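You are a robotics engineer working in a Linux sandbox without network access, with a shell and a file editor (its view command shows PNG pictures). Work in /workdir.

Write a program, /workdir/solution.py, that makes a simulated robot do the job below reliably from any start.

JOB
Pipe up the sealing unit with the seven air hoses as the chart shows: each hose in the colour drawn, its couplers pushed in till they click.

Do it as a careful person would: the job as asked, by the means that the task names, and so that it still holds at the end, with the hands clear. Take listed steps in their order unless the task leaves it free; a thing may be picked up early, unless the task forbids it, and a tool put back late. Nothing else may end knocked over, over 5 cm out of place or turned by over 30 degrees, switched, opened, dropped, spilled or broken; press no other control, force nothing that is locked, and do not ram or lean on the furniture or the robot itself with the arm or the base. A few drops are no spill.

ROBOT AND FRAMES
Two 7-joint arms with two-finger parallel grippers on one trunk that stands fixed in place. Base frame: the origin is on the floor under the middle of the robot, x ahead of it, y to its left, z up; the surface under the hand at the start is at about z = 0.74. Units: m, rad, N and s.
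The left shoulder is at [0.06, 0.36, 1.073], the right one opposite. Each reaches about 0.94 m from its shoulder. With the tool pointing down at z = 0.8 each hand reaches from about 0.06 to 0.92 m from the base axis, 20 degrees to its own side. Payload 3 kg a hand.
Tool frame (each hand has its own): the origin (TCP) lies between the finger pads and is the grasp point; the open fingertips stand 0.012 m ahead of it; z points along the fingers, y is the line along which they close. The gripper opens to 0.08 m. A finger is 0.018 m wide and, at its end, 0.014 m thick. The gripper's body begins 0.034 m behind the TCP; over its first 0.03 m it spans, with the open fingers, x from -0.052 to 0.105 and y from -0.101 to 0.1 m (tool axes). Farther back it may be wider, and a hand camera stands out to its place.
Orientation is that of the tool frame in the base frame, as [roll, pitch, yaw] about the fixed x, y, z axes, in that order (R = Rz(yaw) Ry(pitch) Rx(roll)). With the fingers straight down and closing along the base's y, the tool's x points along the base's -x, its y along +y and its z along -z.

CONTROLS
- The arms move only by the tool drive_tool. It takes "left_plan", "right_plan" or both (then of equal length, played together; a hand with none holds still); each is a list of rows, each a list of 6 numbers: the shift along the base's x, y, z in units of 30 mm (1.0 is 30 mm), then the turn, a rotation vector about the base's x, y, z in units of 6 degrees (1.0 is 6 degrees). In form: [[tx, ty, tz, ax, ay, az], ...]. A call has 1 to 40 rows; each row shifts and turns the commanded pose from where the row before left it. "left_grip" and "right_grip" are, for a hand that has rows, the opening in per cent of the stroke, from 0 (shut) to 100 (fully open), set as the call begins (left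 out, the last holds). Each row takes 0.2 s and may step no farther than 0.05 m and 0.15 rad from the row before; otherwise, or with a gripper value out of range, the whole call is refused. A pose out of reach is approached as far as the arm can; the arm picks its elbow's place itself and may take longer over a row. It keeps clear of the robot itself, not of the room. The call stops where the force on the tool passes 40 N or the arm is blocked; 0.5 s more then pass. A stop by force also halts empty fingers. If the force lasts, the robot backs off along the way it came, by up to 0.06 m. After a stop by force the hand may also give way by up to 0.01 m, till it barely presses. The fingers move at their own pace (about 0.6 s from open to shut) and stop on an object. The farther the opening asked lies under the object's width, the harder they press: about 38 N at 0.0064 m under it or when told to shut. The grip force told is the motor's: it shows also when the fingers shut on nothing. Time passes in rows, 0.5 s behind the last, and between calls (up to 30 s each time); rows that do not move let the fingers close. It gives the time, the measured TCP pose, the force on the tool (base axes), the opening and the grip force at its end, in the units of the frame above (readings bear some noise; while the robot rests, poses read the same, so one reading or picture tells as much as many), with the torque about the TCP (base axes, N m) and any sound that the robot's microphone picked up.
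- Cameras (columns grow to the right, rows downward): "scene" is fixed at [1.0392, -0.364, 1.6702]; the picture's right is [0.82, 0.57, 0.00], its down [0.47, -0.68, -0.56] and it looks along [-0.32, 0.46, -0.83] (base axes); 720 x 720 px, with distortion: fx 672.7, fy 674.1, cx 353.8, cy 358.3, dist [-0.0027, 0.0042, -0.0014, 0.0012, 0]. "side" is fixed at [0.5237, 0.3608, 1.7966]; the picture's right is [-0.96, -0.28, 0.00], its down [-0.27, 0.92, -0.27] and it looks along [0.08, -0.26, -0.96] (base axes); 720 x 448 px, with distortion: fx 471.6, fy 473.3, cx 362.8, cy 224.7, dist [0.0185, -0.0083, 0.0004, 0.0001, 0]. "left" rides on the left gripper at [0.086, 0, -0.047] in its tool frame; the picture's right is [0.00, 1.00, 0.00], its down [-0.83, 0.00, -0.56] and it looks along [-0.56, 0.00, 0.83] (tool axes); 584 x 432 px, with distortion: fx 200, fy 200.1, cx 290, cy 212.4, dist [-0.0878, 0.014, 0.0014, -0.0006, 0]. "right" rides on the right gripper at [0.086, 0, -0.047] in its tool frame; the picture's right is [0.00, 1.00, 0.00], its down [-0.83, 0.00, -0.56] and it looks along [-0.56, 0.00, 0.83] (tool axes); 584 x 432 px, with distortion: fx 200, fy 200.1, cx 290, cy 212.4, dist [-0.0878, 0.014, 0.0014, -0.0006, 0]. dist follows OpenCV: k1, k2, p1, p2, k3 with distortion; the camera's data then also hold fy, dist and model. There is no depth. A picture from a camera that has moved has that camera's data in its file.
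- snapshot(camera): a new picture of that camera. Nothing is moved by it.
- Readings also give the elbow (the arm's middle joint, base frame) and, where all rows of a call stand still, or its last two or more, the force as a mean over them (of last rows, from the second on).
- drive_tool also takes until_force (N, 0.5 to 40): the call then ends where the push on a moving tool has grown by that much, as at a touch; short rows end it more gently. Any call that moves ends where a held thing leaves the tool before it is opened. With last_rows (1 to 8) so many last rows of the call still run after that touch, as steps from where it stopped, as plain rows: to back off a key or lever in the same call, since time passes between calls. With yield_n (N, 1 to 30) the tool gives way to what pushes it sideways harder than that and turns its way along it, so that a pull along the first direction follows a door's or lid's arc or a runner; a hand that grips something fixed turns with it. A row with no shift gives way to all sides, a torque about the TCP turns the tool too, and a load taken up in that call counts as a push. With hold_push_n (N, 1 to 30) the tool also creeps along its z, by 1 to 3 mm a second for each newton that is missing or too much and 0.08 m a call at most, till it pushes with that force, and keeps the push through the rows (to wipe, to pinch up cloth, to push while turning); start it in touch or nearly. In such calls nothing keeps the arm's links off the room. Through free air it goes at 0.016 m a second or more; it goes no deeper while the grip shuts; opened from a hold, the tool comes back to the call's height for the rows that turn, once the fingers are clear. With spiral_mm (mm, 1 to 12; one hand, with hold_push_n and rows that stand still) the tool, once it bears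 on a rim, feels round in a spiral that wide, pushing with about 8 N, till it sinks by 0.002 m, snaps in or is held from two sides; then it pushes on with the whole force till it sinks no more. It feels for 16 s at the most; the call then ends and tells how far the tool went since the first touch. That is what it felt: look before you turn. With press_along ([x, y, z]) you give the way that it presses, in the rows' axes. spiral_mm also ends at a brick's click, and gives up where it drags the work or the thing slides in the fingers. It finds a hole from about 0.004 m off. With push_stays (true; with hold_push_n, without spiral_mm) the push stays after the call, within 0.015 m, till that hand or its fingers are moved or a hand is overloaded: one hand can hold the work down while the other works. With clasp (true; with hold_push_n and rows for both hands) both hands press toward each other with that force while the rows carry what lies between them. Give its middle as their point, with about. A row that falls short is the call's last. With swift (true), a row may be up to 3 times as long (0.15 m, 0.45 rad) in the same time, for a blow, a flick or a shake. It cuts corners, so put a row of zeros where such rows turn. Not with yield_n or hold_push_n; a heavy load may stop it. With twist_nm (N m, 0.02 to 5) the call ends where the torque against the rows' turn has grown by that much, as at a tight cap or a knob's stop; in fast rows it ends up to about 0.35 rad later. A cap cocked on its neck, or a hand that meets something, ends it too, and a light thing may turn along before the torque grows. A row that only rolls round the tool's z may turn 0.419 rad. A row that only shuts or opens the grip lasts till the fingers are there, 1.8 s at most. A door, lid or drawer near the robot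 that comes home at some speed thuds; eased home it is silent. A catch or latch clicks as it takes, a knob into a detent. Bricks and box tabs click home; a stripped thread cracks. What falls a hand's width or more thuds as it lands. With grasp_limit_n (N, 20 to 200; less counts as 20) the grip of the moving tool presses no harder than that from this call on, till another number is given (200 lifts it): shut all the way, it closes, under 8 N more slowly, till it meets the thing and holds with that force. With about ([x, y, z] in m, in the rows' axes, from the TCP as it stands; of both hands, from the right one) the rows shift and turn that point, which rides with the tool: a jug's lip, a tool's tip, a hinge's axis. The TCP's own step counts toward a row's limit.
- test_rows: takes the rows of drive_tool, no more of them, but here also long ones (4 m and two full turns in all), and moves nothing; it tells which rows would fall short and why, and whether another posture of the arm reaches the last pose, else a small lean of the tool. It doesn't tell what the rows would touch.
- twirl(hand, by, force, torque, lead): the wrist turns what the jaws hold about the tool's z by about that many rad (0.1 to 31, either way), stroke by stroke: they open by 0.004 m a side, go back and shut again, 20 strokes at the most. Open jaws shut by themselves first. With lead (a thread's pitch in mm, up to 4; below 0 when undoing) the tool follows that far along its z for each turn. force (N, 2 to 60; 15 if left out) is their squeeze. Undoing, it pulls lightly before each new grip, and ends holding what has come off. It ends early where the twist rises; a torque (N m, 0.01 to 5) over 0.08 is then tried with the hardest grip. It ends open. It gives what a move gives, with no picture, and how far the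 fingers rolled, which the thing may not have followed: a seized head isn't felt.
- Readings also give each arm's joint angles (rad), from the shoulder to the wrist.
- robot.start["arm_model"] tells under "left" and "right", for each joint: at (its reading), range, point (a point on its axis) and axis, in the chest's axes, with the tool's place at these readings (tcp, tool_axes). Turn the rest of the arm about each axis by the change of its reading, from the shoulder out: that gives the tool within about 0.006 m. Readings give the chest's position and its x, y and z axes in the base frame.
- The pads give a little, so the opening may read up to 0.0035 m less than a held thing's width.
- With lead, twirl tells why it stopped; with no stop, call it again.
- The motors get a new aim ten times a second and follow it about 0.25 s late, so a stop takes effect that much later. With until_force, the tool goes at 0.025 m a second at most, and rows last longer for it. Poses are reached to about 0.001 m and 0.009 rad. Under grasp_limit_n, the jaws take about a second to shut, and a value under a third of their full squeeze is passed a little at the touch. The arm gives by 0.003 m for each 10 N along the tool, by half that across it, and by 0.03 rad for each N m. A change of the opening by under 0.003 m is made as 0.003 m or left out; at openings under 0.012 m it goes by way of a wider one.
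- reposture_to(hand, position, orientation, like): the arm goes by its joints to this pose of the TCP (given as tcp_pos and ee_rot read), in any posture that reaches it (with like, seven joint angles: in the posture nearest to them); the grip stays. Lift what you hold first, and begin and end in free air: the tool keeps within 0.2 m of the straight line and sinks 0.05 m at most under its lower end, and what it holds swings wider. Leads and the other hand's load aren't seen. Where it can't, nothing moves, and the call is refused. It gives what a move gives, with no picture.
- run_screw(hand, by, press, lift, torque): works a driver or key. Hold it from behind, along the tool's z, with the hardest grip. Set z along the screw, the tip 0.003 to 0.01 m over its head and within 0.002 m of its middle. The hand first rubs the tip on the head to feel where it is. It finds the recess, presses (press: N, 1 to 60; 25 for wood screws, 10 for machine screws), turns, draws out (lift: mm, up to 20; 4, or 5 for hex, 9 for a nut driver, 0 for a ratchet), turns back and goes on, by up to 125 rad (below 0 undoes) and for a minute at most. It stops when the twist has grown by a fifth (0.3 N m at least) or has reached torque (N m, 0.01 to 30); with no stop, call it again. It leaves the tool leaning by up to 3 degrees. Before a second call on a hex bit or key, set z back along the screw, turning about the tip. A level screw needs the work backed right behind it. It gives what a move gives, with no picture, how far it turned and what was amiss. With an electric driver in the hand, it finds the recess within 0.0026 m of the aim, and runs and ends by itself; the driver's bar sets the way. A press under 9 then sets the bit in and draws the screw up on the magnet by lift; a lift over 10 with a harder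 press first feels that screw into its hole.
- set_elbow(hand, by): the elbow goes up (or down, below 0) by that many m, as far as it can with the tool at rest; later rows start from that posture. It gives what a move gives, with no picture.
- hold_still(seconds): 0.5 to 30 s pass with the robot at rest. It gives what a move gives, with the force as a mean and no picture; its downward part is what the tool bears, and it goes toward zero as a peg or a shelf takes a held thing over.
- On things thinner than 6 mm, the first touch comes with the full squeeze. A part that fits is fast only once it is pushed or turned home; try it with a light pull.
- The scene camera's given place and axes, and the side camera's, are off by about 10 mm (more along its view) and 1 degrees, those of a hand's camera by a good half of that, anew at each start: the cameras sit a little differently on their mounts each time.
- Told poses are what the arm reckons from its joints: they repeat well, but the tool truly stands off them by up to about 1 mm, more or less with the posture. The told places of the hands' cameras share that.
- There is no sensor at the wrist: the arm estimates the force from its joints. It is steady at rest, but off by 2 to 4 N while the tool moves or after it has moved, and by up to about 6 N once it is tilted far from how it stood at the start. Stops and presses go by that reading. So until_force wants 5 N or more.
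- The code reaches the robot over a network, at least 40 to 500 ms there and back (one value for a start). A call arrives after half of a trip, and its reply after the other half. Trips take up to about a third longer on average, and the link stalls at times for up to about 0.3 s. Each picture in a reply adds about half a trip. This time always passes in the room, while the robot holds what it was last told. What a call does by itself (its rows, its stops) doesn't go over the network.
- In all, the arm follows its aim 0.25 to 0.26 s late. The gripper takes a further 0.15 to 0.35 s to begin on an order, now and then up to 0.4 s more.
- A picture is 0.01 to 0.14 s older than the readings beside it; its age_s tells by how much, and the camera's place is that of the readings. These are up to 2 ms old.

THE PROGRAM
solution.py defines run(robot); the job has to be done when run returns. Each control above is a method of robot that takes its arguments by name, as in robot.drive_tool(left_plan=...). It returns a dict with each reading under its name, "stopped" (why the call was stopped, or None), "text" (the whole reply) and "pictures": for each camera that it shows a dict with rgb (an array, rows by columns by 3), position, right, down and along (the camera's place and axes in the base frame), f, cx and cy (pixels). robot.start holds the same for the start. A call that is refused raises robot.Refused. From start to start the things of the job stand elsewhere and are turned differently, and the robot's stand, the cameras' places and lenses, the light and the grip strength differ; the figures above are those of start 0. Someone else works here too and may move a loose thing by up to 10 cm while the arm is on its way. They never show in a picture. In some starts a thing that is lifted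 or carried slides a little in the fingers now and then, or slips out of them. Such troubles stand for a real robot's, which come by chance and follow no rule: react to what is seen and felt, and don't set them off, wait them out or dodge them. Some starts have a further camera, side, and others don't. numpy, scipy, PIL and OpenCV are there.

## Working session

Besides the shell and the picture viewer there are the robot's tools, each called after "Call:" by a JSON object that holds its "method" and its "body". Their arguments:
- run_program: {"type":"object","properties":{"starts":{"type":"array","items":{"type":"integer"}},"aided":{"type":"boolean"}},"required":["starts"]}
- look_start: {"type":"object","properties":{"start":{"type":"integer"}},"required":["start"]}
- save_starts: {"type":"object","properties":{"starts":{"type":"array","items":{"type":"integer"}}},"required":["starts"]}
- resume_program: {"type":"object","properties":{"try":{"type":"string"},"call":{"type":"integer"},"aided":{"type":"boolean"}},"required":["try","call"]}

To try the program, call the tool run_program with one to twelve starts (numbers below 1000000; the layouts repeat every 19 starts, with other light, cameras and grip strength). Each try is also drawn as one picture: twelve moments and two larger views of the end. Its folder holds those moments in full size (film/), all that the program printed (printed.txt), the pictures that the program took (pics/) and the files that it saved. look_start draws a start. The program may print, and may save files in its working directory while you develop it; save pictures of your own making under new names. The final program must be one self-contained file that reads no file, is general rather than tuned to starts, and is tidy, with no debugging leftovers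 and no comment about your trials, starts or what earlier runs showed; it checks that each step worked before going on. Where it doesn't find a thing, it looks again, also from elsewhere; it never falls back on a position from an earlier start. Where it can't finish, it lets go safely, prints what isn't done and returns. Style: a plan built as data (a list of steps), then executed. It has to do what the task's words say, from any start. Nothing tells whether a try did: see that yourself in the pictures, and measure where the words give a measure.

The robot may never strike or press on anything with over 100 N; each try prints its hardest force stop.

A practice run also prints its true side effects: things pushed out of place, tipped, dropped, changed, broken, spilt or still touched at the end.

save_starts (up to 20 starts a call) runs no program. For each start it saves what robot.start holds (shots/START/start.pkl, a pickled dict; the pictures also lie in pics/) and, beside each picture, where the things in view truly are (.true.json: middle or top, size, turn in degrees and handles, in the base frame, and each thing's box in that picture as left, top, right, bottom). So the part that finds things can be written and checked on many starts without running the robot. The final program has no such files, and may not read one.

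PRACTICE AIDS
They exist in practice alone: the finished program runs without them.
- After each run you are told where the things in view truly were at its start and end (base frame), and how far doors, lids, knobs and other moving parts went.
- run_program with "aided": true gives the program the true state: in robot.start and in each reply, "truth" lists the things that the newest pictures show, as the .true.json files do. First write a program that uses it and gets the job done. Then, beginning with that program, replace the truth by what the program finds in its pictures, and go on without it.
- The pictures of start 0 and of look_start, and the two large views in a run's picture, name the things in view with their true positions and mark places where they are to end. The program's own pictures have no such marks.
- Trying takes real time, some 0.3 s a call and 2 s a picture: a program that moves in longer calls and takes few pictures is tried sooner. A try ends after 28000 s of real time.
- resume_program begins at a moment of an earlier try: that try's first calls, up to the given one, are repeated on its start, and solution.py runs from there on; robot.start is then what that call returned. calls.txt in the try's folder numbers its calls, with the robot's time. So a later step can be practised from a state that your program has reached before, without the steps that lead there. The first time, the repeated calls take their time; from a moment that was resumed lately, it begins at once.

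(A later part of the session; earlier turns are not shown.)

Call:
{"method": "run_program", "body": {"starts": [133,134,135,136,137,138,143,145,148,150,151,158]}}

```text
start 133: the program ran to its end; ended at 968 s after 333 calls; force stops 0; side effects: none; picture: runs/034_start133/film.png
truly, at the start (base frame, m): black air hose middle [0.445, 0.377, 0.743]; black coupler middle [0.458, 0.251, 0.747], turned -164.0 degrees; black coupler middle [0.501, 0.263, 0.747], turned -164.0 degrees; blue air hose middle [0.616, -0.251, 0.743]; blue coupler middle [0.553, -0.141, 0.747], turned -169.0 degrees; blue coupler middle [0.595, -0.126, 0.747], turned 124.0 degrees; black air hose middle [0.716, 0.277, 0.743]; black coupler middle [0.681, 0.156, 0.747], turned 0.0 degrees; black coupler middle [0.726, 0.151, 0.747], turned 153.0 degrees; blue air hose middle [0.637, 0.373, 0.743]; blue coupler middle [0.577, 0.262, 0.747], turned 137.0 degrees; blue coupler middle [0.619, 0.248, 0.747], turned 136.0 degrees; yellow air hose middle [0.55, -0.108, 0.743]; yellow coupler middle [0.61, -0.015, 0.747], turned 147.0 degrees; yellow coupler middle [0.652, -0.029, 0.747], turned 130.0 degrees; black air hose middle [0.724, -0.274, 0.743]
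truly, at the end (base frame, m): black air hose middle [0.645, 0.147, 0.765]; black coupler middle [0.748, 0.235, 0.782], turned -90.0 degrees; black coupler middle [0.747, 0.031, 0.782], turned -88.0 degrees; blue air hose middle [0.627, -0.117, 0.762]; blue coupler middle [0.748, -0.145, 0.782], turned 90.0 degrees; blue coupler middle [0.747, -0.091, 0.783], turned 161.0 degrees; black air hose middle [0.631, 0.135, 0.766]; black coupler middle [0.748, 0.145, 0.782], turned 90.0 degrees; black coupler middle [0.748, 0.09, 0.782], turned -93.0 degrees; blue air hose middle [0.637, 0.138, 0.766]; blue coupler middle [0.748, 0.18, 0.782], turned 88.0 degrees; blue coupler middle [0.748, 0.06, 0.782], turned 41.0 degrees; yellow air hose middle [0.644, -0.144, 0.768]; yellow coupler middle [0.748, -0.25, 0.782], turned -80.0 degrees; yellow coupler middle [0.747, -0.031, 0.782], turned 82.0 degrees; black air hose middle [0.635, -0.12, 0.768]
black hose from 1 to B2: clicked into port 1
black hose from 1 to B2: clicked into port B2
blue hose from 2 to B1: clicked into port 2
blue hose from 2 to B1: clicked into port B1
black hose from 3 to A2: clicked into port 3
black hose from 3 to A2: clicked into port A2
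blue hose from 7 to C1: clicked into port 7
blue hose from 7 to C1: clicked into port C1
yellow hose from 5 to T: clicked into port T
yellow hose from 5 to T: clicked into port 5
black hose from 6 to C2: clicked into port C2
black hose from 6 to C2: clicked into port 6
blue hose from 4 to A1: clicked into port 4
blue hose from 4 to A1: clicked into port A1

start 134: the program ran to its end; ended at 734 s after 267 calls; force stops 0; side effects: none; picture: runs/034_start134/film.png
truly, at the start (base frame, m): black air hose middle [0.621, 0.304, 0.743]; black coupler middle [0.573, 0.187, 0.747], turned -4.0 degrees; black coupler middle [0.617, 0.178, 0.747], turned 144.0 degrees; blue air hose middle [0.467, -0.252, 0.743]; blue coupler middle [0.483, -0.126, 0.747], turned 146.0 degrees; blue coupler middle [0.526, -0.14, 0.747], turned 105.0 degrees; black air hose middle [0.605, 0.393, 0.745]; black coupler middle [0.658, 0.277, 0.747], turned 34.0 degrees; black coupler middle [0.694, 0.304, 0.747], turned -66.0 degrees; blue air hose middle [0.513, 0.413, 0.743]; blue coupler middle [0.54, 0.29, 0.747], turned 63.0 degrees; blue coupler middle [0.581, 0.306, 0.747], turned -172.0 degrees; yellow air hose middle [0.455, -0.044, 0.743]; yellow coupler middle [0.466, 0.082, 0.747], turned 27.0 degrees; yellow coupler middle [0.509, 0.07, 0.747], turned 137.0 degrees; black air hose middle [0.645, -0.213, 0.743]
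truly, at the end (base frame, m): black air hose middle [0.632, 0.164, 0.761]; black coupler middle [0.748, 0.195, 0.782], turned 105.0 degrees; black coupler middle [0.748, 0.14, 0.782], turned 90.0 degrees; blue air hose middle [0.629, 0.166, 0.768]; blue coupler middle [0.748, 0.11, 0.782], turned -90.0 degrees; blue coupler middle [0.748, 0.23, 0.782], turned 90.0 degrees; black air hose middle [0.638, 0.178, 0.773]; black coupler middle [0.748, 0.285, 0.782], turned -100.0 degrees; black coupler middle [0.747, 0.081, 0.782], turned 86.0 degrees; blue air hose middle [0.65, 0.181, 0.773]; blue coupler middle [0.748, 0.32, 0.782], turned -90.0 degrees; blue coupler middle [0.748, 0.05, 0.782], turned 91.0 degrees; yellow air hose middle [0.638, -0.096, 0.766]; yellow coupler middle [0.748, -0.2, 0.782], turned -90.0 degrees; yellow coupler middle [0.747, 0.019, 0.782], turned -83.0 degrees; black air hose middle [0.641, -0.085, 0.764]
black hose from 1 to B2: clicked into port B2
black hose from 1 to B2: clicked into port 1
blue hose from 2 to B1: clicked into port B1
blue hose from 2 to B1: clicked into port 2
black hose from 6 to C2: clicked into port 6
black hose from 6 to C2: clicked into port C2
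blue hose from 7 to C1: clicked into port 7
blue hose from 7 to C1: clicked into port C1
yellow hose from 5 to T: clicked into port 5
yellow hose from 5 to T: clicked into port T
black hose from 3 to A2: clicked into port A2
black hose from 3 to A2: clicked into port 3
blue hose from 4 to A1: clicked into port A1
blue hose from 4 to A1: clicked into port 4

start 135: the program ran to its end; ended at 971 s after 347 calls; force stops 0; side effects: none; picture: runs/034_start135/film.png
truly, at the start (base frame, m): black air hose middle [0.371, 0.4, 0.743]; black coupler middle [0.394, 0.275, 0.747], turned 27.0 degrees; black coupler middle [0.436, 0.291, 0.747], turned -168.0 degrees; blue air hose middle [0.457, -0.242, 0.743]; blue coupler middle [0.505, -0.125, 0.747], turned 140.0 degrees; blue coupler middle [0.543, -0.149, 0.747], turned 82.0 degrees; black air hose middle [0.629, 0.291, 0.743]; black coupler middle [0.557, 0.19, 0.747], turned -28.0 degrees; black coupler middle [0.595, 0.167, 0.747], turned 142.0 degrees; blue air hose middle [0.471, 0.226, 0.743]; blue coupler middle [0.469, 0.096, 0.747], turned 179.0 degrees; blue coupler middle [0.511, 0.113, 0.747], turned -165.0 degrees; yellow air hose middle [0.485, -0.089, 0.743]; yellow coupler middle [0.499, 0.028, 0.747], turned 165.0 degrees; yellow coupler middle [0.544, 0.026, 0.747], turned 160.0 degrees; black air hose middle [0.617, -0.272, 0.743]
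truly, at the end (base frame, m): black air hose middle [0.545, 0.147, 0.765]; black coupler middle [0.647, 0.235, 0.781], turned 63.0 degrees; black coupler middle [0.648, 0.031, 0.782], turned 71.0 degrees; blue air hose middle [0.528, -0.117, 0.769]; blue coupler middle [0.648, -0.145, 0.782], turned -90.0 degrees; blue coupler middle [0.648, -0.09, 0.782], turned -172.0 degrees; black air hose middle [0.528, 0.126, 0.762]; black coupler middle [0.648, 0.145, 0.782], turned 90.0 degrees; black coupler middle [0.648, 0.09, 0.782], turned 92.0 degrees; blue air hose middle [0.555, 0.156, 0.757]; blue coupler middle [0.648, 0.18, 0.782], turned 90.0 degrees; blue coupler middle [0.647, 0.061, 0.782], turned 72.0 degrees; yellow air hose middle [0.541, -0.137, 0.784]; yellow coupler middle [0.648, -0.25, 0.782], turned 90.0 degrees; yellow coupler middle [0.647, -0.03, 0.783], turned 78.0 degrees; black air hose middle [0.531, -0.11, 0.767]
blue hose from 7 to C1: clicked into port 7
blue hose from 7 to C1: clicked into port C1
black hose from 6 to C2: clicked into port C2
black hose from 6 to C2: clicked into port 6
blue hose from 2 to B1: clicked into port 2
blue hose from 2 to B1: clicked into port B1
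black hose from 1 to B2: clicked into port 1
black hose from 1 to B2: clicked into port B2
black hose from 3 to A2: clicked into port 3
black hose from 3 to A2: clicked into port A2
yellow hose from 5 to T: clicked into port T
yellow hose from 5 to T: clicked into port 5
blue hose from 4 to A1: clicked into port 4
blue hose from 4 to A1: clicked into port A1

start 136: the program ran to its end; ended at 996 s after 365 calls; force stops 0; side effects: none; picture: runs/034_start136/film.png
truly, at the start (base frame, m): black air hose middle [0.439, 0.418, 0.743]; black coupler middle [0.381, 0.305, 0.747], turned -10.0 degrees; black coupler middle [0.424, 0.292, 0.747], turned 146.0 degrees; blue air hose middle [0.499, -0.156, 0.744]; blue coupler middle [0.439, -0.046, 0.747], turned -163.0 degrees; blue coupler middle [0.481, -0.029, 0.747], turned -155.0 degrees; black air hose middle [0.492, 0.328, 0.747]; black coupler middle [0.527, 0.206, 0.747], turned 36.0 degrees; black coupler middle [0.566, 0.229, 0.747], turned 168.0 degrees; blue air hose middle [0.52, 0.467, 0.743]; blue coupler middle [0.466, 0.353, 0.747], turned 144.0 degrees; blue coupler middle [0.509, 0.341, 0.747], turned 139.0 degrees; yellow air hose middle [0.465, 0.001, 0.743]; yellow coupler middle [0.419, 0.119, 0.747], turned 116.0 degrees; yellow coupler middle [0.463, 0.128, 0.747], turned 167.0 degrees; black air hose middle [0.487, -0.271, 0.743]
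truly, at the end (base frame, m): black air hose middle [0.539, 0.228, 0.765]; black coupler middle [0.648, 0.335, 0.782], turned -99.0 degrees; black coupler middle [0.648, 0.13, 0.782], turned 89.0 degrees; blue air hose middle [0.534, -0.003, 0.762]; blue coupler middle [0.648, -0.045, 0.782], turned 98.0 degrees; blue coupler middle [0.647, 0.009, 0.782], turned 94.0 degrees; black air hose middle [0.529, 0.222, 0.755]; black coupler middle [0.647, 0.191, 0.782], turned 77.0 degrees; black coupler middle [0.648, 0.245, 0.782], turned 98.0 degrees; blue air hose middle [0.542, 0.236, 0.763]; blue coupler middle [0.648, 0.28, 0.782], turned -90.0 degrees; blue coupler middle [0.648, 0.161, 0.782], turned 61.0 degrees; yellow air hose middle [0.54, -0.034, 0.762]; yellow coupler middle [0.648, -0.15, 0.782], turned -85.0 degrees; yellow coupler middle [0.647, 0.07, 0.782], turned 91.0 degrees; black air hose middle [0.531, -0.018, 0.774]
black hose from 1 to B2: clicked into port 1
black hose from 1 to B2: clicked into port B2
blue hose from 2 to B1: clicked into port 2
blue hose from 2 to B1: clicked into port B1
trying again: the hose does not lie as it seemed to
yellow hose from 5 to T: clicked into port T
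yellow hose from 5 to T: clicked into port 5
blue hose from 7 to C1: clicked into port C1
blue hose from 7 to C1: clicked into port 7
black hose from 3 to A2: clicked into port A2
black hose from 3 to A2: clicked into port 3
black hose from 6 to C2: clicked into port C2
black hose from 6 to C2: clicked into port 6
blue hose from 4 to A1: clicked into port 4
blue hose from 4 to A1: clicked into port A1

start 137: the program ran to its end; ended at 1046 s after 390 calls; force stops 0; side effects: air black hose a on the floor; air black hose b on the floor; picture: runs/034_start137/film.png
truly, at the start (base frame, m): black air hose middle [0.369, 0.477, 0.744]; black coupler middle [0.388, 0.349, 0.747], turned -170.0 degrees; black coupler middle [0.429, 0.369, 0.747], turned -158.0 degrees; blue air hose middle [0.443, -0.218, 0.743]; blue coupler middle [0.39, -0.103, 0.747], turned 157.0 degrees; blue coupler middle [0.433, -0.092, 0.747], turned 164.0 degrees; black air hose middle [0.545, 0.44, 0.743]; black coupler middle [0.576, 0.316, 0.747], turned 30.0 degrees; black coupler middle [0.617, 0.335, 0.747], turned -176.0 degrees; blue air hose middle [0.44, 0.441, 0.743]; blue coupler middle [0.484, 0.323, 0.747], turned -164.0 degrees; blue coupler middle [0.522, 0.345, 0.747], turned -164.0 degrees; yellow air hose middle [0.455, 0.114, 0.743]; yellow coupler middle [0.367, 0.204, 0.747], turned 160.0 degrees; yellow coupler middle [0.404, 0.229, 0.747], turned -172.0 degrees; black air hose middle [0.496, -0.341, 0.744]
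truly, at the end (base frame, m): black air hose middle [0.538, 0.176, 0.772]; black coupler middle [0.648, 0.285, 0.782], turned -134.0 degrees; black coupler middle [0.648, 0.081, 0.782], turned -97.0 degrees; blue air hose middle [0.526, -0.075, 0.766]; blue coupler middle [0.648, -0.095, 0.782], turned 92.0 degrees; blue coupler middle [0.648, -0.04, 0.782], turned 87.0 degrees; black air hose middle [0.531, 0.165, 0.763]; black coupler middle [0.648, 0.195, 0.782], turned 105.0 degrees; black coupler middle [0.648, 0.14, 0.782], turned 89.0 degrees; blue air hose middle [0.549, 0.183, 0.771]; blue coupler middle [0.648, 0.32, 0.782], turned 174.0 degrees; blue coupler middle [0.648, 0.05, 0.782], turned -91.0 degrees; yellow air hose middle [0.541, -0.082, 0.776]; yellow coupler middle [0.648, -0.2, 0.782], turned 89.0 degrees; yellow coupler middle [0.648, 0.02, 0.782], turned 90.0 degrees; black air hose middle [0.387, -0.271, 0.003]
black hose from 1 to B2: clicked into port B2
black hose from 1 to B2: clicked into port 1
blue hose from 7 to C1: clicked into port 7
blue hose from 7 to C1: clicked into port C1
blue hose from 2 to B1: clicked into port B1
blue hose from 2 to B1: clicked into port 2
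black hose from 3 to A2: clicked into port A2
black hose from 3 to A2: clicked into port 3
blue hose from 4 to A1: clicked into port A1
blue hose from 4 to A1: clicked into port 4
yellow hose from 5 to T: clicked into port T
yellow hose from 5 to T: clicked into port 5
trying again: no hose of a wanted colour can be taken
trying again: no hose of a wanted colour can be taken
trying again: no hose of a wanted colour can be taken
trying again: no hose of a wanted colour can be taken
trying again: no hose of a wanted colour can be taken
trying again: no hose of a wanted colour can be taken
trying again: no hose of a wanted colour can be taken
trying again: no hose of a wanted colour can be taken
trying again: no hose of a wanted colour can be taken
trying again: no hose of a wanted colour can be taken
trying again: no hose of a wanted colour can be taken
trying again: no hose of a wanted colour can be taken
trying again: no hose of a wanted colour can be taken
trying again: no hose of a wanted colour can be taken
trying again: no hose of a wanted colour can be taken
trying again: no hose of a wanted colour can be taken
trying again: no hose of a wanted colour can be taken
trying again: no hose of a wanted colour can be taken
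giving up: no hose of a wanted colour can be taken
not done: black hose from 6 to C2

start 138: the program ran to its end; ended at 861 s after 313 calls; force stops 0; side effects: none; picture: runs/034_start138/film.png
truly, at the start (base frame, m): black air hose middle [0.395, 0.298, 0.742]; black coupler middle [0.428, 0.176, 0.747], turned -155.0 degrees; black coupler middle [0.469, 0.196, 0.747], turned -155.0 degrees; blue air hose middle [0.432, -0.398, 0.743]; blue coupler middle [0.434, -0.272, 0.747], turned 152.0 degrees; blue coupler middle [0.479, -0.281, 0.747], turned 109.0 degrees; black air hose middle [0.643, 0.339, 0.743]; black coupler middle [0.612, 0.22, 0.747], turned 20.0 degrees; black coupler middle [0.649, 0.21, 0.747], turned 85.0 degrees; blue air hose middle [0.572, 0.211, 0.743]; blue coupler middle [0.578, 0.085, 0.747], turned 158.0 degrees; blue coupler middle [0.622, 0.094, 0.747], turned -177.0 degrees; yellow air hose middle [0.455, -0.153, 0.743]; yellow coupler middle [0.425, -0.038, 0.747], turned -174.0 degrees; yellow coupler middle [0.468, -0.024, 0.747], turned 180.0 degrees; black air hose middle [0.629, -0.307, 0.743]
truly, at the end (base frame, m): black air hose middle [0.589, 0.09, 0.766]; black coupler middle [0.698, 0.185, 0.781], turned -88.0 degrees; black coupler middle [0.697, -0.019, 0.782], turned -86.0 degrees; blue air hose middle [0.599, 0.089, 0.768]; blue coupler middle [0.698, -0.05, 0.782], turned 73.0 degrees; blue coupler middle [0.698, 0.22, 0.782], turned 90.0 degrees; black air hose middle [0.578, 0.066, 0.769]; black coupler middle [0.698, 0.095, 0.782], turned -89.0 degrees; black coupler middle [0.698, 0.04, 0.782], turned -96.0 degrees; blue air hose middle [0.588, 0.073, 0.757];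 blue coupler middle [0.698, 0.13, 0.782], turned -90.0 degrees; blue coupler middle [0.697, 0.011, 0.782], turned -102.0 degrees; yellow air hose middle [0.599, -0.172, 0.763]; yellow coupler middle [0.698, -0.3, 0.782], turned -85.0 degrees; yellow coupler middle [0.697, -0.081, 0.782], turned -88.0 degrees; black air hose middle [0.585, -0.159, 0.764]
blue hose from 2 to B1: clicked into port B1
blue hose from 2 to B1: clicked into port 2
black hose from 1 to B2: clicked into port 1
black hose from 1 to B2: clicked into port B2
black hose from 6 to C2: clicked into port C2
black hose from 6 to C2: clicked into port 6
black hose from 3 to A2: clicked into port 3
black hose from 3 to A2: clicked into port A2
blue hose from 7 to C1: clicked into port C1
blue hose from 7 to C1: clicked into port 7
yellow hose from 5 to T: clicked into port 5
yellow hose from 5 to T: clicked into port T
blue hose from 4 to A1: clicked into port 4
blue hose from 4 to A1: clicked into port A1

start 143: the program ran to its end; ended at 967 s after 339 calls; force stops 1, the hardest at 40 N; side effects: none; picture: runs/034_start143/film.png
truly, at the start (base frame, m): black air hose middle [0.446, 0.367, 0.742]; black coupler middle [0.477, 0.244, 0.747], turned -156.0 degrees; black coupler middle [0.518, 0.263, 0.747], turned -156.0 degrees; blue air hose middle [0.524, -0.322, 0.744]; blue coupler middle [0.468, -0.209, 0.747], turned 36.0 degrees; blue coupler middle [0.509, -0.196, 0.747], turned 10.0 degrees; black air hose middle [0.569, 0.247, 0.744]; black coupler middle [0.602, 0.124, 0.747], turned -158.0 degrees; black coupler middle [0.644, 0.144, 0.747], turned -157.0 degrees; blue air hose middle [0.554, 0.361, 0.743]; blue coupler middle [0.577, 0.237, 0.747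], turned 33.0 degrees; blue coupler middle [0.619, 0.254, 0.747], turned -176.0 degrees; yellow air hose middle [0.549, -0.1, 0.743]; yellow coupler middle [0.604, 0.013, 0.747], turned 134.0 degrees; yellow coupler middle [0.642, -0.011, 0.747], turned 138.0 degrees; black air hose middle [0.56, -0.209, 0.743]
truly, at the end (base frame, m): black air hose middle [0.638, 0.14, 0.765]; black coupler middle [0.747, 0.235, 0.781], turned -88.0 degrees; black coupler middle [0.748, 0.031, 0.782], turned -89.0 degrees; blue air hose middle [0.648, 0.138, 0.766]; blue coupler middle [0.748, 0.001, 0.782], turned 101.0 degrees; blue coupler middle [0.748, 0.27, 0.782], turned -92.0 degrees; black air hose middle [0.628, 0.122, 0.766]; black coupler middle [0.748, 0.145, 0.782], turned -94.0 degrees; black coupler middle [0.746, 0.091, 0.782], turned 87.0 degrees; blue air hose middle [0.63, 0.128, 0.765]; blue coupler middle [0.748, 0.18, 0.782], turned 91.0 degrees; blue coupler middle [0.747, 0.061, 0.781], turned 108.0 degrees; yellow air hose middle [0.653, -0.142, 0.762]; yellow coupler middle [0.748, -0.25, 0.782], turned -89.0 degrees; yellow coupler middle [0.747, -0.029, 0.783], turned -110.0 degrees; black air hose middle [0.67, -0.189, 0.763]
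black hose from 1 to B2: clicked into port B2
black hose from 1 to B2: clicked into port 1
blue hose from 2 to B1: clicked into port 2
blue hose from 2 to B1: clicked into port B1
black hose from 3 to A2: clicked into port 3
black hose from 3 to A2: clicked into port A2
blue hose from 7 to C1: clicked into port C1
blue hose from 7 to C1: clicked into port 7
blue hose from 4 to A1: clicked into port 4
blue hose from 4 to A1: clicked into port A1
yellow hose from 5 to T: clicked into port 5
yellow hose from 5 to T: clicked into port T
trying again: the hose does not lie as it seemed to
trying again: the fingers closed to 7.3 mm
black hose from 6 to C2: clicked into port 6
trying again: the free end of the black hose from 6 to C2 cannot be taken
trying again: the free end of the black hose from 6 to C2 is not in sight
trying again: the free end of the black hose from 6 to C2 cannot be taken
trying again: the free end of the black hose from 6 to C2 cannot be taken
trying again: the free end of the black hose from 6 to C2 cannot be taken
trying again: the free end of the black hose from 6 to C2 cannot be taken
trying again: the free end of the black hose from 6 to C2 cannot be taken
trying again: the free end of the black hose from 6 to C2 cannot be taken
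trying again: the free end of the black hose from 6 to C2 cannot be taken
trying again: the free end of the black hose from 6 to C2 cannot be taken
trying again: the free end of the black hose from 6 to C2 cannot be taken
trying again: the free end of the black hose from 6 to C2 cannot be taken
trying again: the free end of the black hose from 6 to C2 cannot be taken
trying again: the free end of the black hose from 6 to C2 cannot be taken
trying again: the free end of the black hose from 6 to C2 cannot be taken
trying again: the free end of the black hose from 6 to C2 cannot be taken
trying again: the free end of the black hose from 6 to C2 cannot be taken
trying again: the free end of the black hose from 6 to C2 cannot be taken
giving up: the free end of the black hose from 6 to C2 cannot be taken
not done: black hose from 6 to C2

start 145: the program ran to its end; ended at 865 s after 322 calls; force stops 0; side effects: none; picture: runs/034_start145/film.png
truly, at the start (base frame, m): black air hose middle [0.451, 0.145, 0.743]; black coupler middle [0.457, 0.02, 0.747], turned 15.0 degrees; black coupler middle [0.501, 0.029, 0.747], turned -178.0 degrees; blue air hose middle [0.367, -0.4, 0.743]; blue coupler middle [0.368, -0.274, 0.747], turned 79.0 degrees; blue coupler middle [0.412, -0.282, 0.747], turned 120.0 degrees; black air hose middle [0.604, 0.26, 0.743]; black coupler middle [0.573, 0.137, 0.747], turned 2.0 degrees; black coupler middle [0.618, 0.134, 0.747], turned 155.0 degrees; blue air hose middle [0.379, 0.205, 0.743]; blue coupler middle [0.397, 0.079, 0.747], turned 165.0 degrees; blue coupler middle [0.44, 0.094, 0.747], turned 54.0 degrees; yellow air hose middle [0.437, -0.196, 0.743]; yellow coupler middle [0.473, -0.099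, 0.747], turned 168.0 degrees; yellow coupler middle [0.518, -0.099, 0.747], turned 166.0 degrees; black air hose middle [0.462, -0.335, 0.743]
truly, at the end (base frame, m): black air hose middle [0.538, 0.045, 0.767]; black coupler middle [0.648, 0.046, 0.782], turned 86.0 degrees; black coupler middle [0.648, -0.009, 0.782], turned -90.0 degrees; blue air hose middle [0.549, 0.038, 0.781]; blue coupler middle [0.648, -0.1, 0.782], turned 85.0 degrees; blue coupler middle [0.648, 0.17, 0.782], turned 90.0 degrees; black air hose middle [0.536, 0.04, 0.774]; black coupler middle [0.648, 0.135, 0.782], turned -90.0 degrees; black coupler middle [0.648, -0.069, 0.782], turned -99.0 degrees; blue air hose middle [0.53, 0.027, 0.766]; blue coupler middle [0.648, 0.08, 0.782], turned 57.0 degrees; blue coupler middle [0.648, -0.039, 0.782], turned -87.0 degrees; yellow air hose middle [0.551, -0.234, 0.779]; yellow coupler middle [0.648, -0.35, 0.782], turned 75.0 degrees; yellow coupler middle [0.648, -0.13, 0.782], turned 92.0 degrees; black air hose middle [0.529, -0.225, 0.765]
black hose from 1 to B2: clicked into port 1
black hose from 1 to B2: clicked into port B2
blue hose from 2 to B1: clicked into port 2
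blue hose from 2 to B1: clicked into port B1
black hose from 3 to A2: clicked into port 3
black hose from 3 to A2: clicked into port A2
black hose from 6 to C2: clicked into port 6
black hose from 6 to C2: clicked into port C2
blue hose from 7 to C1: clicked into port 7
blue hose from 7 to C1: clicked into port C1
yellow hose from 5 to T: clicked into port T
yellow hose from 5 to T: clicked into port 5
blue hose from 4 to A1: clicked into port 4
blue hose from 4 to A1: clicked into port A1

start 148: the program ran to its end; ended at 922 s after 342 calls; force stops 0; side effects: none; picture: runs/034_start148/film.png
truly, at the start (base frame, m): black air hose middle [0.514, 0.289, 0.743]; black coupler middle [0.472, 0.17, 0.747], turned -4.0 degrees; black coupler middle [0.516, 0.162, 0.747], turned 150.0 degrees; blue air hose middle [0.486, -0.401, 0.743]; blue coupler middle [0.482, -0.275, 0.747], turned 166.0 degrees; blue coupler middle [0.526, -0.281, 0.747], turned 93.0 degrees; black air hose middle [0.697, 0.142, 0.744]; black coupler middle [0.626, 0.04, 0.747], turned -25.0 degrees; black coupler middle [0.665, 0.018, 0.747], turned 146.0 degrees; blue air hose middle [0.643, 0.101, 0.743]; blue coupler middle [0.572, -0.004, 0.747], turned 124.0 degrees; blue coupler middle [0.613, -0.022, 0.747], turned 127.0 degrees; yellow air hose middle [0.522, -0.194, 0.743]; yellow coupler middle [0.561, -0.099, 0.747], turned 168.0 degrees; yellow coupler middle [0.606, -0.099, 0.747], turned 150.0 degrees; black air hose middle [0.592, -0.293, 0.743]
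truly, at the end (base frame, m): black air hose middle [0.629, 0.032, 0.768]; black coupler middle [0.748, 0.045, 0.782], turned -108.0 degrees; black coupler middle [0.748, -0.01, 0.782], turned 89.0 degrees; blue air hose middle [0.626, -0.212, 0.769]; blue coupler middle [0.748, -0.245, 0.782], turned 90.0 degrees; blue coupler middle [0.748, -0.19, 0.782], turned -89.0 degrees; black air hose middle [0.65, 0.038, 0.787]; black coupler middle [0.748, 0.135, 0.782], turned -93.0 degrees; black coupler middle [0.747, -0.069, 0.782], turned 86.0 degrees; blue air hose middle [0.646, 0.017, 0.764]; blue coupler middle [0.748, 0.08, 0.782], turned -91.0 degrees; blue coupler middle [0.748, -0.039, 0.782], turned 88.0 degrees; yellow air hose middle [0.649, -0.242, 0.775]; yellow coupler middle [0.748, -0.35, 0.782], turned -84.0 degrees; yellow coupler middle [0.747, -0.131, 0.782], turned 94.0 degrees; black air hose middle [0.637, -0.224, 0.772]
black hose from 6 to C2: clicked into port 6
black hose from 6 to C2: clicked into port C2
blue hose from 7 to C1: clicked into port 7
blue hose from 7 to C1: clicked into port C1
yellow hose from 5 to T: clicked into port T
yellow hose from 5 to T: clicked into port 5
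blue hose from 2 to B1: clicked into port B1
blue hose from 2 to B1: clicked into port 2
black hose from 1 to B2: clicked into port B2
black hose from 1 to B2: clicked into port 1
black hose from 3 to A2: clicked into port A2
black hose from 3 to A2: clicked into port 3
blue hose from 4 to A1: clicked into port 4
blue hose from 4 to A1: clicked into port A1

start 150: the program ran to its end; ended at 1006 s after 352 calls; force stops 0; side effects: none; picture: runs/034_start150/film.png
truly, at the start (base frame, m): black air hose middle [0.635, 0.253, 0.743]; black coupler middle [0.611, 0.13, 0.747], turned 2.0 degrees; black coupler middle [0.656, 0.13, 0.747], turned 164.0 degrees; blue air hose middle [0.631, -0.203, 0.743]; blue coupler middle [0.57, -0.092, 0.747], turned 162.0 degrees; blue coupler middle [0.612, -0.077, 0.747], turned -174.0 degrees; black air hose middle [0.627, 0.385, 0.743]; black coupler middle [0.652, 0.26, 0.747], turned 27.0 degrees; black coupler middle [0.693, 0.277, 0.747], turned 175.0 degrees; blue air hose middle [0.528, 0.354, 0.743]; blue coupler middle [0.539, 0.228, 0.747], turned 163.0 degrees; blue coupler middle [0.583, 0.24, 0.747], turned 162.0 degrees; yellow air hose middle [0.516, -0.056, 0.743]; yellow coupler middle [0.537, 0.069, 0.747], turned 107.0 degrees; yellow coupler middle [0.579, 0.054, 0.747], turned 135.0 degrees; black air hose middle [0.668, -0.181, 0.745]
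truly, at the end (base frame, m): black air hose middle [0.629, 0.173, 0.755]; black coupler middle [0.748, 0.14, 0.782], turned 86.0 degrees; black coupler middle [0.748, 0.195, 0.782], turned 89.0 degrees; blue air hose middle [0.626, -0.073, 0.765]; blue coupler middle [0.748, -0.095, 0.782], turned 89.0 degrees; blue coupler middle [0.747, -0.041, 0.781], turned 105.0 degrees; black air hose middle [0.635, 0.181, 0.759]; black coupler middle [0.747, 0.081, 0.782], turned -5.0 degrees; black coupler middle [0.748, 0.285, 0.782], turned 90.0 degrees; blue air hose middle [0.64, 0.188, 0.769]; blue coupler middle [0.748, 0.23, 0.782], turned -90.0 degrees; blue coupler middle [0.748, 0.11, 0.782], turned 58.0 degrees; yellow air hose middle [0.642, -0.084, 0.768]; yellow coupler middle [0.748, -0.2, 0.782], turned -90.0 degrees; yellow coupler middle [0.747, 0.019, 0.782], turned 92.0 degrees; black air hose middle [0.647, -0.088, 0.766]
black hose from 1 to B2: clicked into port 1
black hose from 1 to B2: clicked into port B2
blue hose from 2 to B1: clicked into port 2
blue hose from 2 to B1: clicked into port B1
black hose from 3 to A2: clicked into port 3
black hose from 3 to A2: clicked into port A2
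blue hose from 7 to C1: clicked into port C1
blue hose from 7 to C1: clicked into port 7
black hose from 6 to C2: clicked into port 6
black hose from 6 to C2: clicked into port C2
yellow hose from 5 to T: clicked into port T
yellow hose from 5 to T: clicked into port 5
blue hose from 4 to A1: clicked into port 4
blue hose from 4 to A1: clicked into port A1

start 151: the program ran to its end; ended at 1176 s after 428 calls; force stops 0; side effects: none; picture: runs/034_start151/film.png
truly, at the start (base frame, m): black air hose middle [0.626, 0.17, 0.743]; black coupler middle [0.535, 0.082, 0.747], turned -28.0 degrees; black coupler middle [0.571, 0.056, 0.747], turned 113.0 degrees; blue air hose middle [0.543, -0.277, 0.743]; blue coupler middle [0.51, -0.178, 0.747], turned -147.0 degrees; blue coupler middle [0.545, -0.149, 0.747], turned 60.0 degrees; black air hose middle [0.608, 0.309, 0.743]; black coupler middle [0.588, 0.184, 0.747], turned 8.0 degrees; black coupler middle [0.634, 0.185, 0.747], turned 149.0 degrees; blue air hose middle [0.421, 0.255, 0.743]; blue coupler middle [0.458, 0.134, 0.747], turned -170.0 degrees; blue coupler middle [0.498, 0.155, 0.747], turned -179.0 degrees; yellow air hose middle [0.489, -0.176, 0.743]; yellow coupler middle [0.475, -0.073, 0.747], turned -164.0 degrees; yellow coupler middle [0.514, -0.051, 0.747], turned 174.0 degrees; black air hose middle [0.634, -0.312, 0.743]
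truly, at the end (base frame, m): black air hose middle [0.62, 0.111, 0.76]; black coupler middle [0.698, 0.095, 0.782], turned 91.0 degrees; black coupler middle [0.697, 0.041, 0.782], turned 91.0 degrees; blue air hose middle [0.584, -0.196, 0.763]; blue coupler middle [0.698, -0.195, 0.782], turned -90.0 degrees; blue coupler middle [0.697, -0.141, 0.782], turned 102.0 degrees; black air hose middle [0.601, 0.099, 0.766]; black coupler middle [0.698, 0.185, 0.782], turned -90.0 degrees; black coupler middle [0.698, -0.02, 0.782], turned 2.0 degrees; blue air hose middle [0.58, 0.076, 0.76]; blue coupler middle [0.698, 0.13, 0.782], turned 90.0 degrees; blue coupler middle [0.697, 0.01, 0.782], turned -45.0 degrees; yellow air hose middle [0.597, -0.196, 0.78]; yellow coupler middle [0.698, -0.3, 0.782], turned 77.0 degrees; yellow coupler middle [0.697, -0.081, 0.783], turned -65.0 degrees; black air hose middle [0.578, -0.17, 0.765]
black hose from 1 to B2: clicked into port 1
black hose from 1 to B2: clicked into port B2
blue hose from 2 to B1: clicked into port 2
blue hose from 2 to B1: clicked into port B1
black hose from 3 to A2: clicked into port 3
black hose from 3 to A2: clicked into port A2
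blue hose from 7 to C1: clicked into port 7
blue hose from 7 to C1: clicked into port C1
black hose from 6 to C2: clicked into port C2
black hose from 6 to C2: clicked into port 6
yellow hose from 5 to T: clicked into port T
yellow hose from 5 to T: clicked into port 5
trying again: no click at port 4
blue hose from 4 to A1: clicked into port 4
blue hose from 4 to A1: clicked into port A1

start 158: the program ran to its end; ended at 1031 s after 360 calls; force stops 0; side effects: none; picture: runs/034_start158/film.png
truly, at the start (base frame, m): black air hose middle [0.485, 0.323, 0.743]; black coupler middle [0.449, 0.201, 0.747], turned -1.0 degrees; black coupler middle [0.494, 0.196, 0.747], turned 153.0 degrees; blue air hose middle [0.479, -0.369, 0.743]; blue coupler middle [0.474, -0.257, 0.747], turned -173.0 degrees; blue coupler middle [0.518, -0.245, 0.747], turned 55.0 degrees; black air hose middle [0.715, 0.272, 0.743]; black coupler middle [0.621, 0.186, 0.747], turned -33.0 degrees; black coupler middle [0.656, 0.159, 0.747], turned 119.0 degrees; blue air hose middle [0.631, 0.123, 0.743]; blue coupler middle [0.634, 0.04, 0.747], turned 40.0 degrees; blue coupler middle [0.67, 0.013, 0.747], turned 133.0 degrees; yellow air hose middle [0.472, -0.097, 0.743]; yellow coupler middle [0.458, 0.028, 0.747], turned 123.0 degrees; yellow coupler middle [0.503, 0.025, 0.747], turned 150.0 degrees; black air hose middle [0.553, -0.522, 0.744]
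truly, at the end (base frame, m): black air hose middle [0.579, 0.015, 0.768]; black coupler middle [0.698, 0.045, 0.782], turned -90.0 degrees; black coupler middle [0.697, -0.009, 0.782], turned -79.0 degrees; blue air hose middle [0.596, -0.175, 0.767]; blue coupler middle [0.698, -0.245, 0.782], turned -89.0 degrees; blue coupler middle [0.698, -0.19, 0.782], turned -87.0 degrees; black air hose middle [0.589, 0.04, 0.765]; black coupler middle [0.698, 0.135, 0.782], turned -90.0 degrees; black coupler middle [0.697, -0.069, 0.782], turned 61.0 degrees; blue air hose middle [0.638, 0.058, 0.781]; blue coupler middle [0.698, 0.17, 0.782], turned 92.0 degrees; blue coupler middle [0.698, -0.1, 0.782], turned 75.0 degrees; yellow air hose middle [0.587, -0.247, 0.779]; yellow coupler middle [0.698, -0.35, 0.782], turned -90.0 degrees; yellow coupler middle [0.698, -0.13, 0.782], turned -106.0 degrees; black air hose middle [0.588, -0.236, 0.77]
blue hose from 7 to C1: clicked into port C1
blue hose from 7 to C1: clicked into port 7
black hose from 6 to C2: clicked into port 6
black hose from 6 to C2: clicked into port C2
yellow hose from 5 to T: clicked into port 5
yellow hose from 5 to T: clicked into port T
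black hose from 1 to B2: clicked into port 1
black hose from 1 to B2: clicked into port B2
black hose from 3 to A2: clicked into port 3
black hose from 3 to A2: clicked into port A2
blue hose from 2 to B1: clicked into port B1
blue hose from 2 to B1: clicked into port 2
blue hose from 4 to A1: clicked into port 4
blue hose from 4 to A1: clicked into port A1
```

View /workdir/runs/034_start137/film.png

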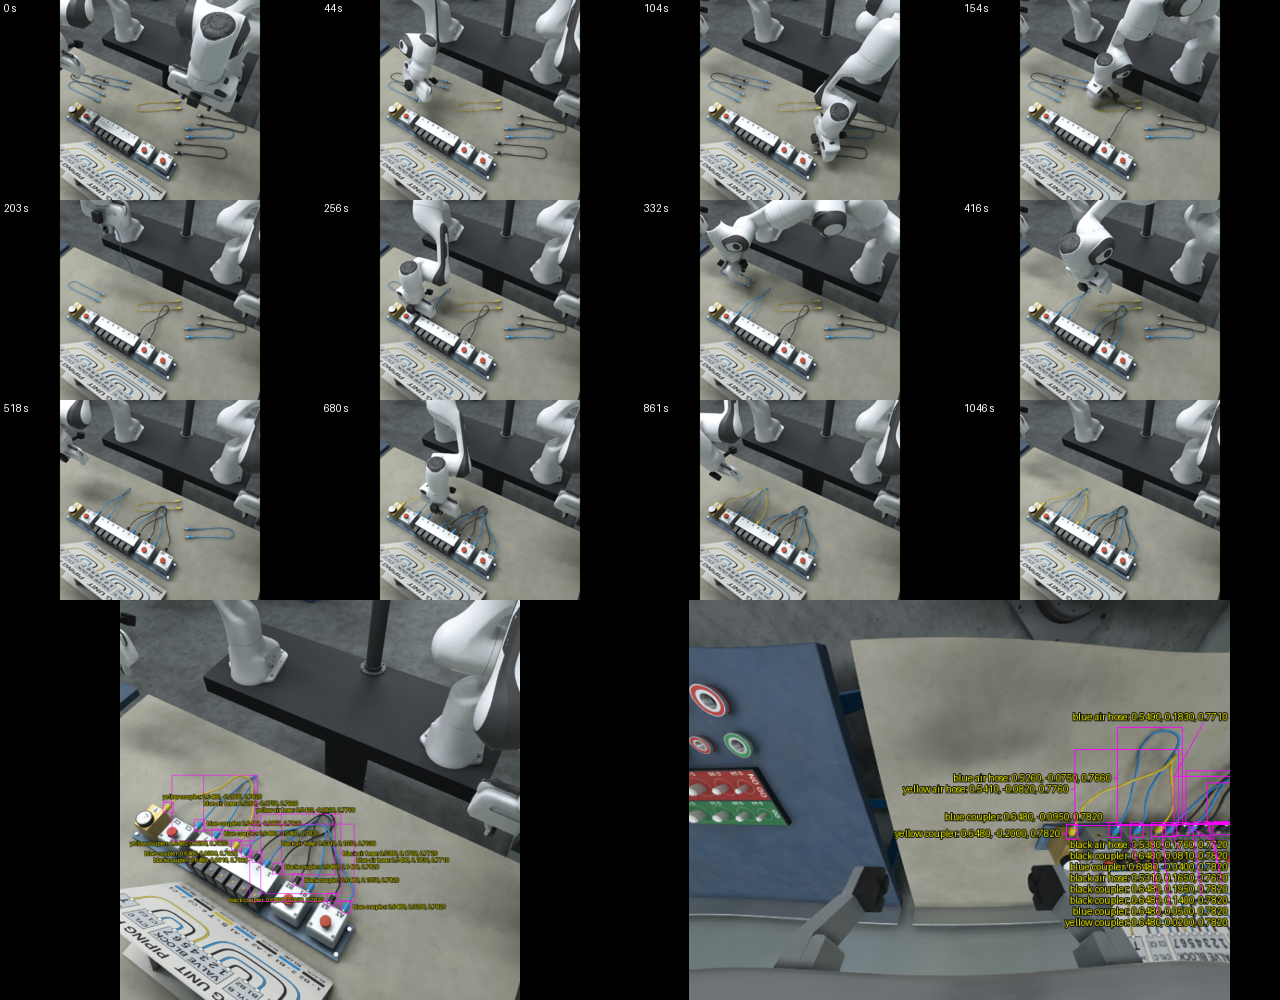

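View /workdir/runs/034_start143/film.png

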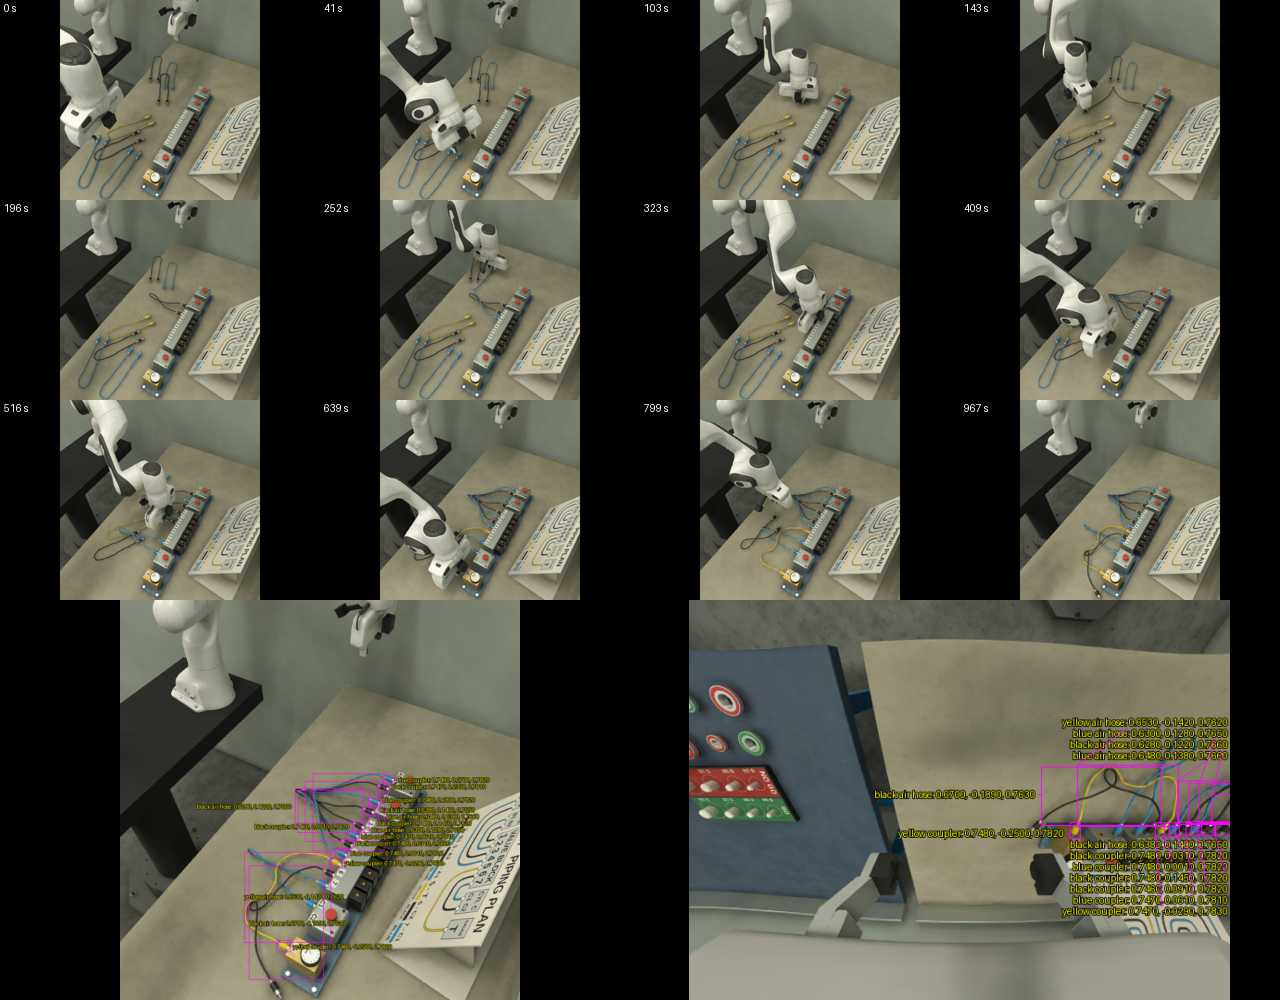

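```bash
cd /workdir; cat cl.py; cat ld.py; cat mont.py; cat sol_dev.py; cat devrun.py; ls runs/034_start137 runs/034_start137/pics | head -150 | tr '\n' ' '
```

```text
import sys,glob,json,numpy as np
run,a,b=sys.argv[1],int(sys.argv[2]),int(sys.argv[3])
F=[f for f in sorted(glob.glob(f'runs/{run}/pics/*t.json')) if '/000_' not in f]; k=0
for l in open(f'runs/{run}/calls.txt'):
    n,t,_,w=l.split()[:4]; s=f'{n}:{t}'
    if w=='snapshot':
        d=json.load(open(F[k])); r=d['right']; s=f"{n}:<{F[k].split('/')[-1][:5]} {np.round(d['position'],2)} {(np.degrees(np.arctan2(r[1],r[0]))+90)%360-180:.0f}>\n"; k+=1
    if a<=int(n)<=b: print(s,end=' ')
from dev import *
import core,re,os
from core import *
np.set_printoptions(precision=3,suppress=True,linewidth=200)
def meta(run,n): return pickle.load(open(f'runs/{run}/dbg/{n:03d}.pkl','rb'))
def picfile(run,n):
    N=sorted(int(os.path.basename(f)[:-4]) for f in glob.glob(f'runs/{run}/dbg/*.pkl'))
    F=sorted((f for f in glob.glob(f'runs/{run}/pics/*.png') if ('left' in f or 'right' in f) and '/000_' not in f),key=lambda f:int(os.path.basename(f).split('_')[0]))
    assert len(F)==len(N),(len(F),len(N)); return F[N.index(n)]
def view(run,n):
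    h,p,fr,m,pose,who=meta(run,n); p=dict(p); p['rgb']=np.ascontiguousarray(cv2.imread(picfile(run,n))[:,:,::-1])
    v=View(p,Frame(*fr),m); v.pose=pose; v.hand=h; return v
def calls(run,key):
    return [n for n in sorted(int(os.path.basename(f)[:-4]) for f in glob.glob(f'runs/{run}/dbg/*.pkl')) if key in meta(run,n)[5]]
def line(run,n):
    return next((l for l in open(f'runs/{run}/out.txt') if f' c{n}]' in l),'')
import sys, cv2, numpy as np
def mont(ims, out, cols=2, scale=1.0, rot=False, labels=None):
    L=[]
    for i,im in enumerate(ims):
        lab=None
        if isinstance(im,str): lab=im.split('/')[-1]; im=cv2.imread(im)
        if labels: lab=labels[i]
        if rot: im=cv2.rotate(im,cv2.ROTATE_180)
        im=cv2.resize(im,None,fx=scale,fy=scale,interpolation=cv2.INTER_CUBIC if scale>=1 else cv2.INTER_AREA)
        if lab: cv2.putText(im,lab,(3,14),0,0.5,(0,0,255),1)
        L.append(im)
    h=max(i.shape[0] for i in L); w=max(i.shape[1] for i in L)
    rows=(len(L)+cols-1)//cols
    M=np.zeros((rows*h,cols*w,3),np.uint8)
    for k,i in enumerate(L): M[k//cols*h:k//cols*h+i.shape[0],k%cols*w:k%cols*w+i.shape[1]]=i
    cv2.imwrite(out,M)
if __name__=='__main__':
    out,cols,scale,rot=sys.argv[1:5]
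    mont(sys.argv[5:],out,int(cols),float(scale),rot=='1')
import sys; sys.path.insert(0,'/workdir')
from devrun import run
"""wraps core with logging"""
import sys,os,pickle,time,importlib.util,shutil,builtins,traceback
sys.path.insert(0,'/workdir')
import numpy as np, cv2
cv2.setNumThreads(1)
np.set_printoptions(precision=3,suppress=True,linewidth=200)
import core, dev
def run(robot,hook=None):
    shutil.copy('/workdir/core.py','core_used.txt')
    out=open('out.txt','w',buffering=1); st={'t':0,'n':0,'k':0}; os.makedirs('dbg',exist_ok=True)
    def P(*a): print(f"[{st['t']:.0f}s c{st['n']}]",*[round(x,2) if isinstance(x,float) else np.array(x) if isinstance(x,list) else x for x in a],file=out)
    core.print=P
    d0=core.Arm.drive; e0=core.Arm.call
    def call(a,c,**o):
        r=e0(a,c,**o); st['t']=a.reading['t']; st['n']+=1
        ex=[l[:130] for l in a.reading['text'].split('\n') if not l.startswith(('t:','left_','right_','chest','left joints','right joints','stops so far'))]
        if r and r.startswith('refused'): ex=[r]
        m=a.measured(); e=m-st.pop('aim',a.pose); e[3]=core.wrap(e[3]); E=a.frame.from_base(a.read('elbow'))
        asd=(E-a.shoulder)@core.heading(core.bearing(m[:3]-a.shoulder)+90)
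        P('   .',a.hand[0],len(o[a.hand+'_plan']) if a.hand+'_plan' in o else 'REP' if 'like' in o else 'ELB',np.array2string(m,precision=4),'err',(e*[1e3,1e3,1e3,1,1]).round(1),'F',a.read('ft_force'),'w',a.read('gripper_width'),a.read('grip_force'),'Ey %.3f as %.3f q'%(E[1],asd),np.degrees(a.read('joint angles')).astype(int),' | '.join(ex)); return r
    def drive(a,poses,*k,**o): st['aim']=np.array(poses[-1]); return d0(a,poses,*k,**o)
    core.Arm.drive=drive; core.Arm.call=call
    s0=core.Arm.snapshot
    def snapshot(a):
        p=s0(a); st['n']+=1
        pickle.dump((a.hand,{k:v for k,v in p.items() if k!='rgb'},np.r_[a.frame.origin,a.frame.yaw],a.mount,a.pose,sys._getframe(1).f_code.co_name+'/'+sys._getframe(2).f_code.co_name),open(f"dbg/{st['n']:03d}.pkl",'wb')); return p
    core.Arm.snapshot=snapshot
    h0=core.Scene.hoses
    def hoses(sc,*a,**k):
        H=h0(sc,*a,**k); st['im']=dev.sceneimg(sc,H); st['f']=f"dbg/{st['n']:03d}_scene.jpg"; cv2.imwrite(st['f'],st['im'][120:570,60:1220]); return H
    core.Scene.hoses=hoses
    v0=core.Fitter.inspect
    def inspect(f): r=v0(f); P('INSPECT',r); return r
    core.Fitter.inspect=inspect
    t0=core.Fitter.take
    def take(f,hold,*a,**k):
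        if 'im' in st:
            R=core.rectangle(hold.pose,hold.pose[3],-.01,.012,hold.opening/2+.014,.002)
            cv2.polylines(st['im'],[cv2.convexHull(np.array([dev.tpx(p) for p in R.reshape(-1,3)]))],True,(0,255,0),1); cv2.imwrite(st['f'],st['im'][120:570,60:1220])
        return t0(f,hold,*a,**k)
    core.Fitter.take=take
    p0=core.Fitter.perform
    def perform(f,step,m):
        P('MOVE',m.hold.arm.hand[0],step.colour,m.port or 'shift',len(f.plugged&set(step.ports)),'cost %.2f hold %.2f'%(m.cost,m.hold.cost),m.hold.point,m.hold.pose[[0,1,3]],'->',m.landing[:2]); return p0(f,step,m)
    core.Fitter.perform=perform
    fp=core.Fitter.feel_port
    def feel(f,p): P('FEEL',p); return fp(f,p)
    core.Fitter.feel_port=feel
    a0=core.Fitter.advance
    def advance(f):
        pickle.dump(dict(t=st['t'],plugged=f.plugged,plan=[(s.landing,s.tries) for s in f.plan],arms=[(np.r_[a.frame.origin,a.frame.yaw],a.mount,a.pose,a.sounds) for a in f.arms]),open(f"dbg/{st['n']:03d}.state",'wb'))
        if os.path.exists('/workdir/ABORT') or st['t']>st.get('until',2500): raise InterruptedError
        return a0(f)
    core.Fitter.advance=advance
    if hook: hook(core,st,P)
    i0=core.Fitter.__init__
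    def init(f,*a): i0(f,*a); st['fit']=f
    core.Fitter.__init__=init
    c=time.process_time()
    try: core.run(robot)
    except InterruptedError: P('ABORTED'); print('aborted')
    except Exception: P('CRASH',traceback.format_exc()); print('CRASH')
    f=st['fit']; P('END',len(f.plugged),'cpu',time.process_time()-c); print('plugged',len(f.plugged))
runs/034_start137: calls.txt film film.png pics printed.txt solution.py  runs/034_start137/pics: 000_left.json 000_left.png 000_right.json 000_right.png 000_scene.json 000_scene.png 000_side.json 000_side.png 003_left.json 003_left.png 006_left.json 006_left.png 009_left.json 009_left.png 013_left.json 013_left.png 017_right.json 017_right.png 019_right.json 019_right.png 022_right.json 022_right.png 025_right.json 025_right.png 028_right.json 028_right.png 030_right.json 030_right.png 034_left.json 034_left.png 037_left.json 037_left.png 056_left.json 056_left.png 059_left.json 059_left.png 071_left.json 071_left.png 073_left.json 073_left.png 077_right.json 077_right.png 080_right.json 080_right.png 098_right.json 098_right.png 100_right.json 100_right.png 114_right.json 114_right.png 116_right.json 116_right.png 120_left.json 120_left.png 123_right.json 123_right.png 138_right.json 138_right.png 140_right.json 140_right.png 143_left.json 143_left.png 146_left.json 146_left.png 163_left.json 163_left.png 165_left.json 165_left.png 178_left.json 178_left.png 181_left.json 181_left.png 185_right.json 185_right.png 188_left.json 188_left.png 205_left.json 205_left.png 207_left.json 207_left.png 219_left.json 219_left.png 221_left.json 221_left.png 225_right.json 225_right.png 228_left.json 228_left.png 244_left.json 244_left.png 247_left.json 247_left.png 258_left.json 258_left.png 260_left.json 260_left.png 264_right.json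 264_right.png 266_right.json 266_right.png 281_right.json 281_right.png 283_right.json 283_right.png 295_right.json 295_right.png 297_right.json 297_right.png 301_left.json 301_left.png 303_left.json 303_left.png 305_left.json 305_left.png 309_right.json 309_right.png 311_right.json 311_right.png 313_right.json 313_right.png 316_left.json 316_left.png 318_left.json 318_left.png 320_left.json 320_left.png 322_left.json 322_left.png 325_left.json 325_left.png 327_left.json 327_left.png 331_right.json 331_right.png 333_right.json 333_right.png 335_right.json 335_right.png 338_left.json 338_left.png 340_left.json 
```

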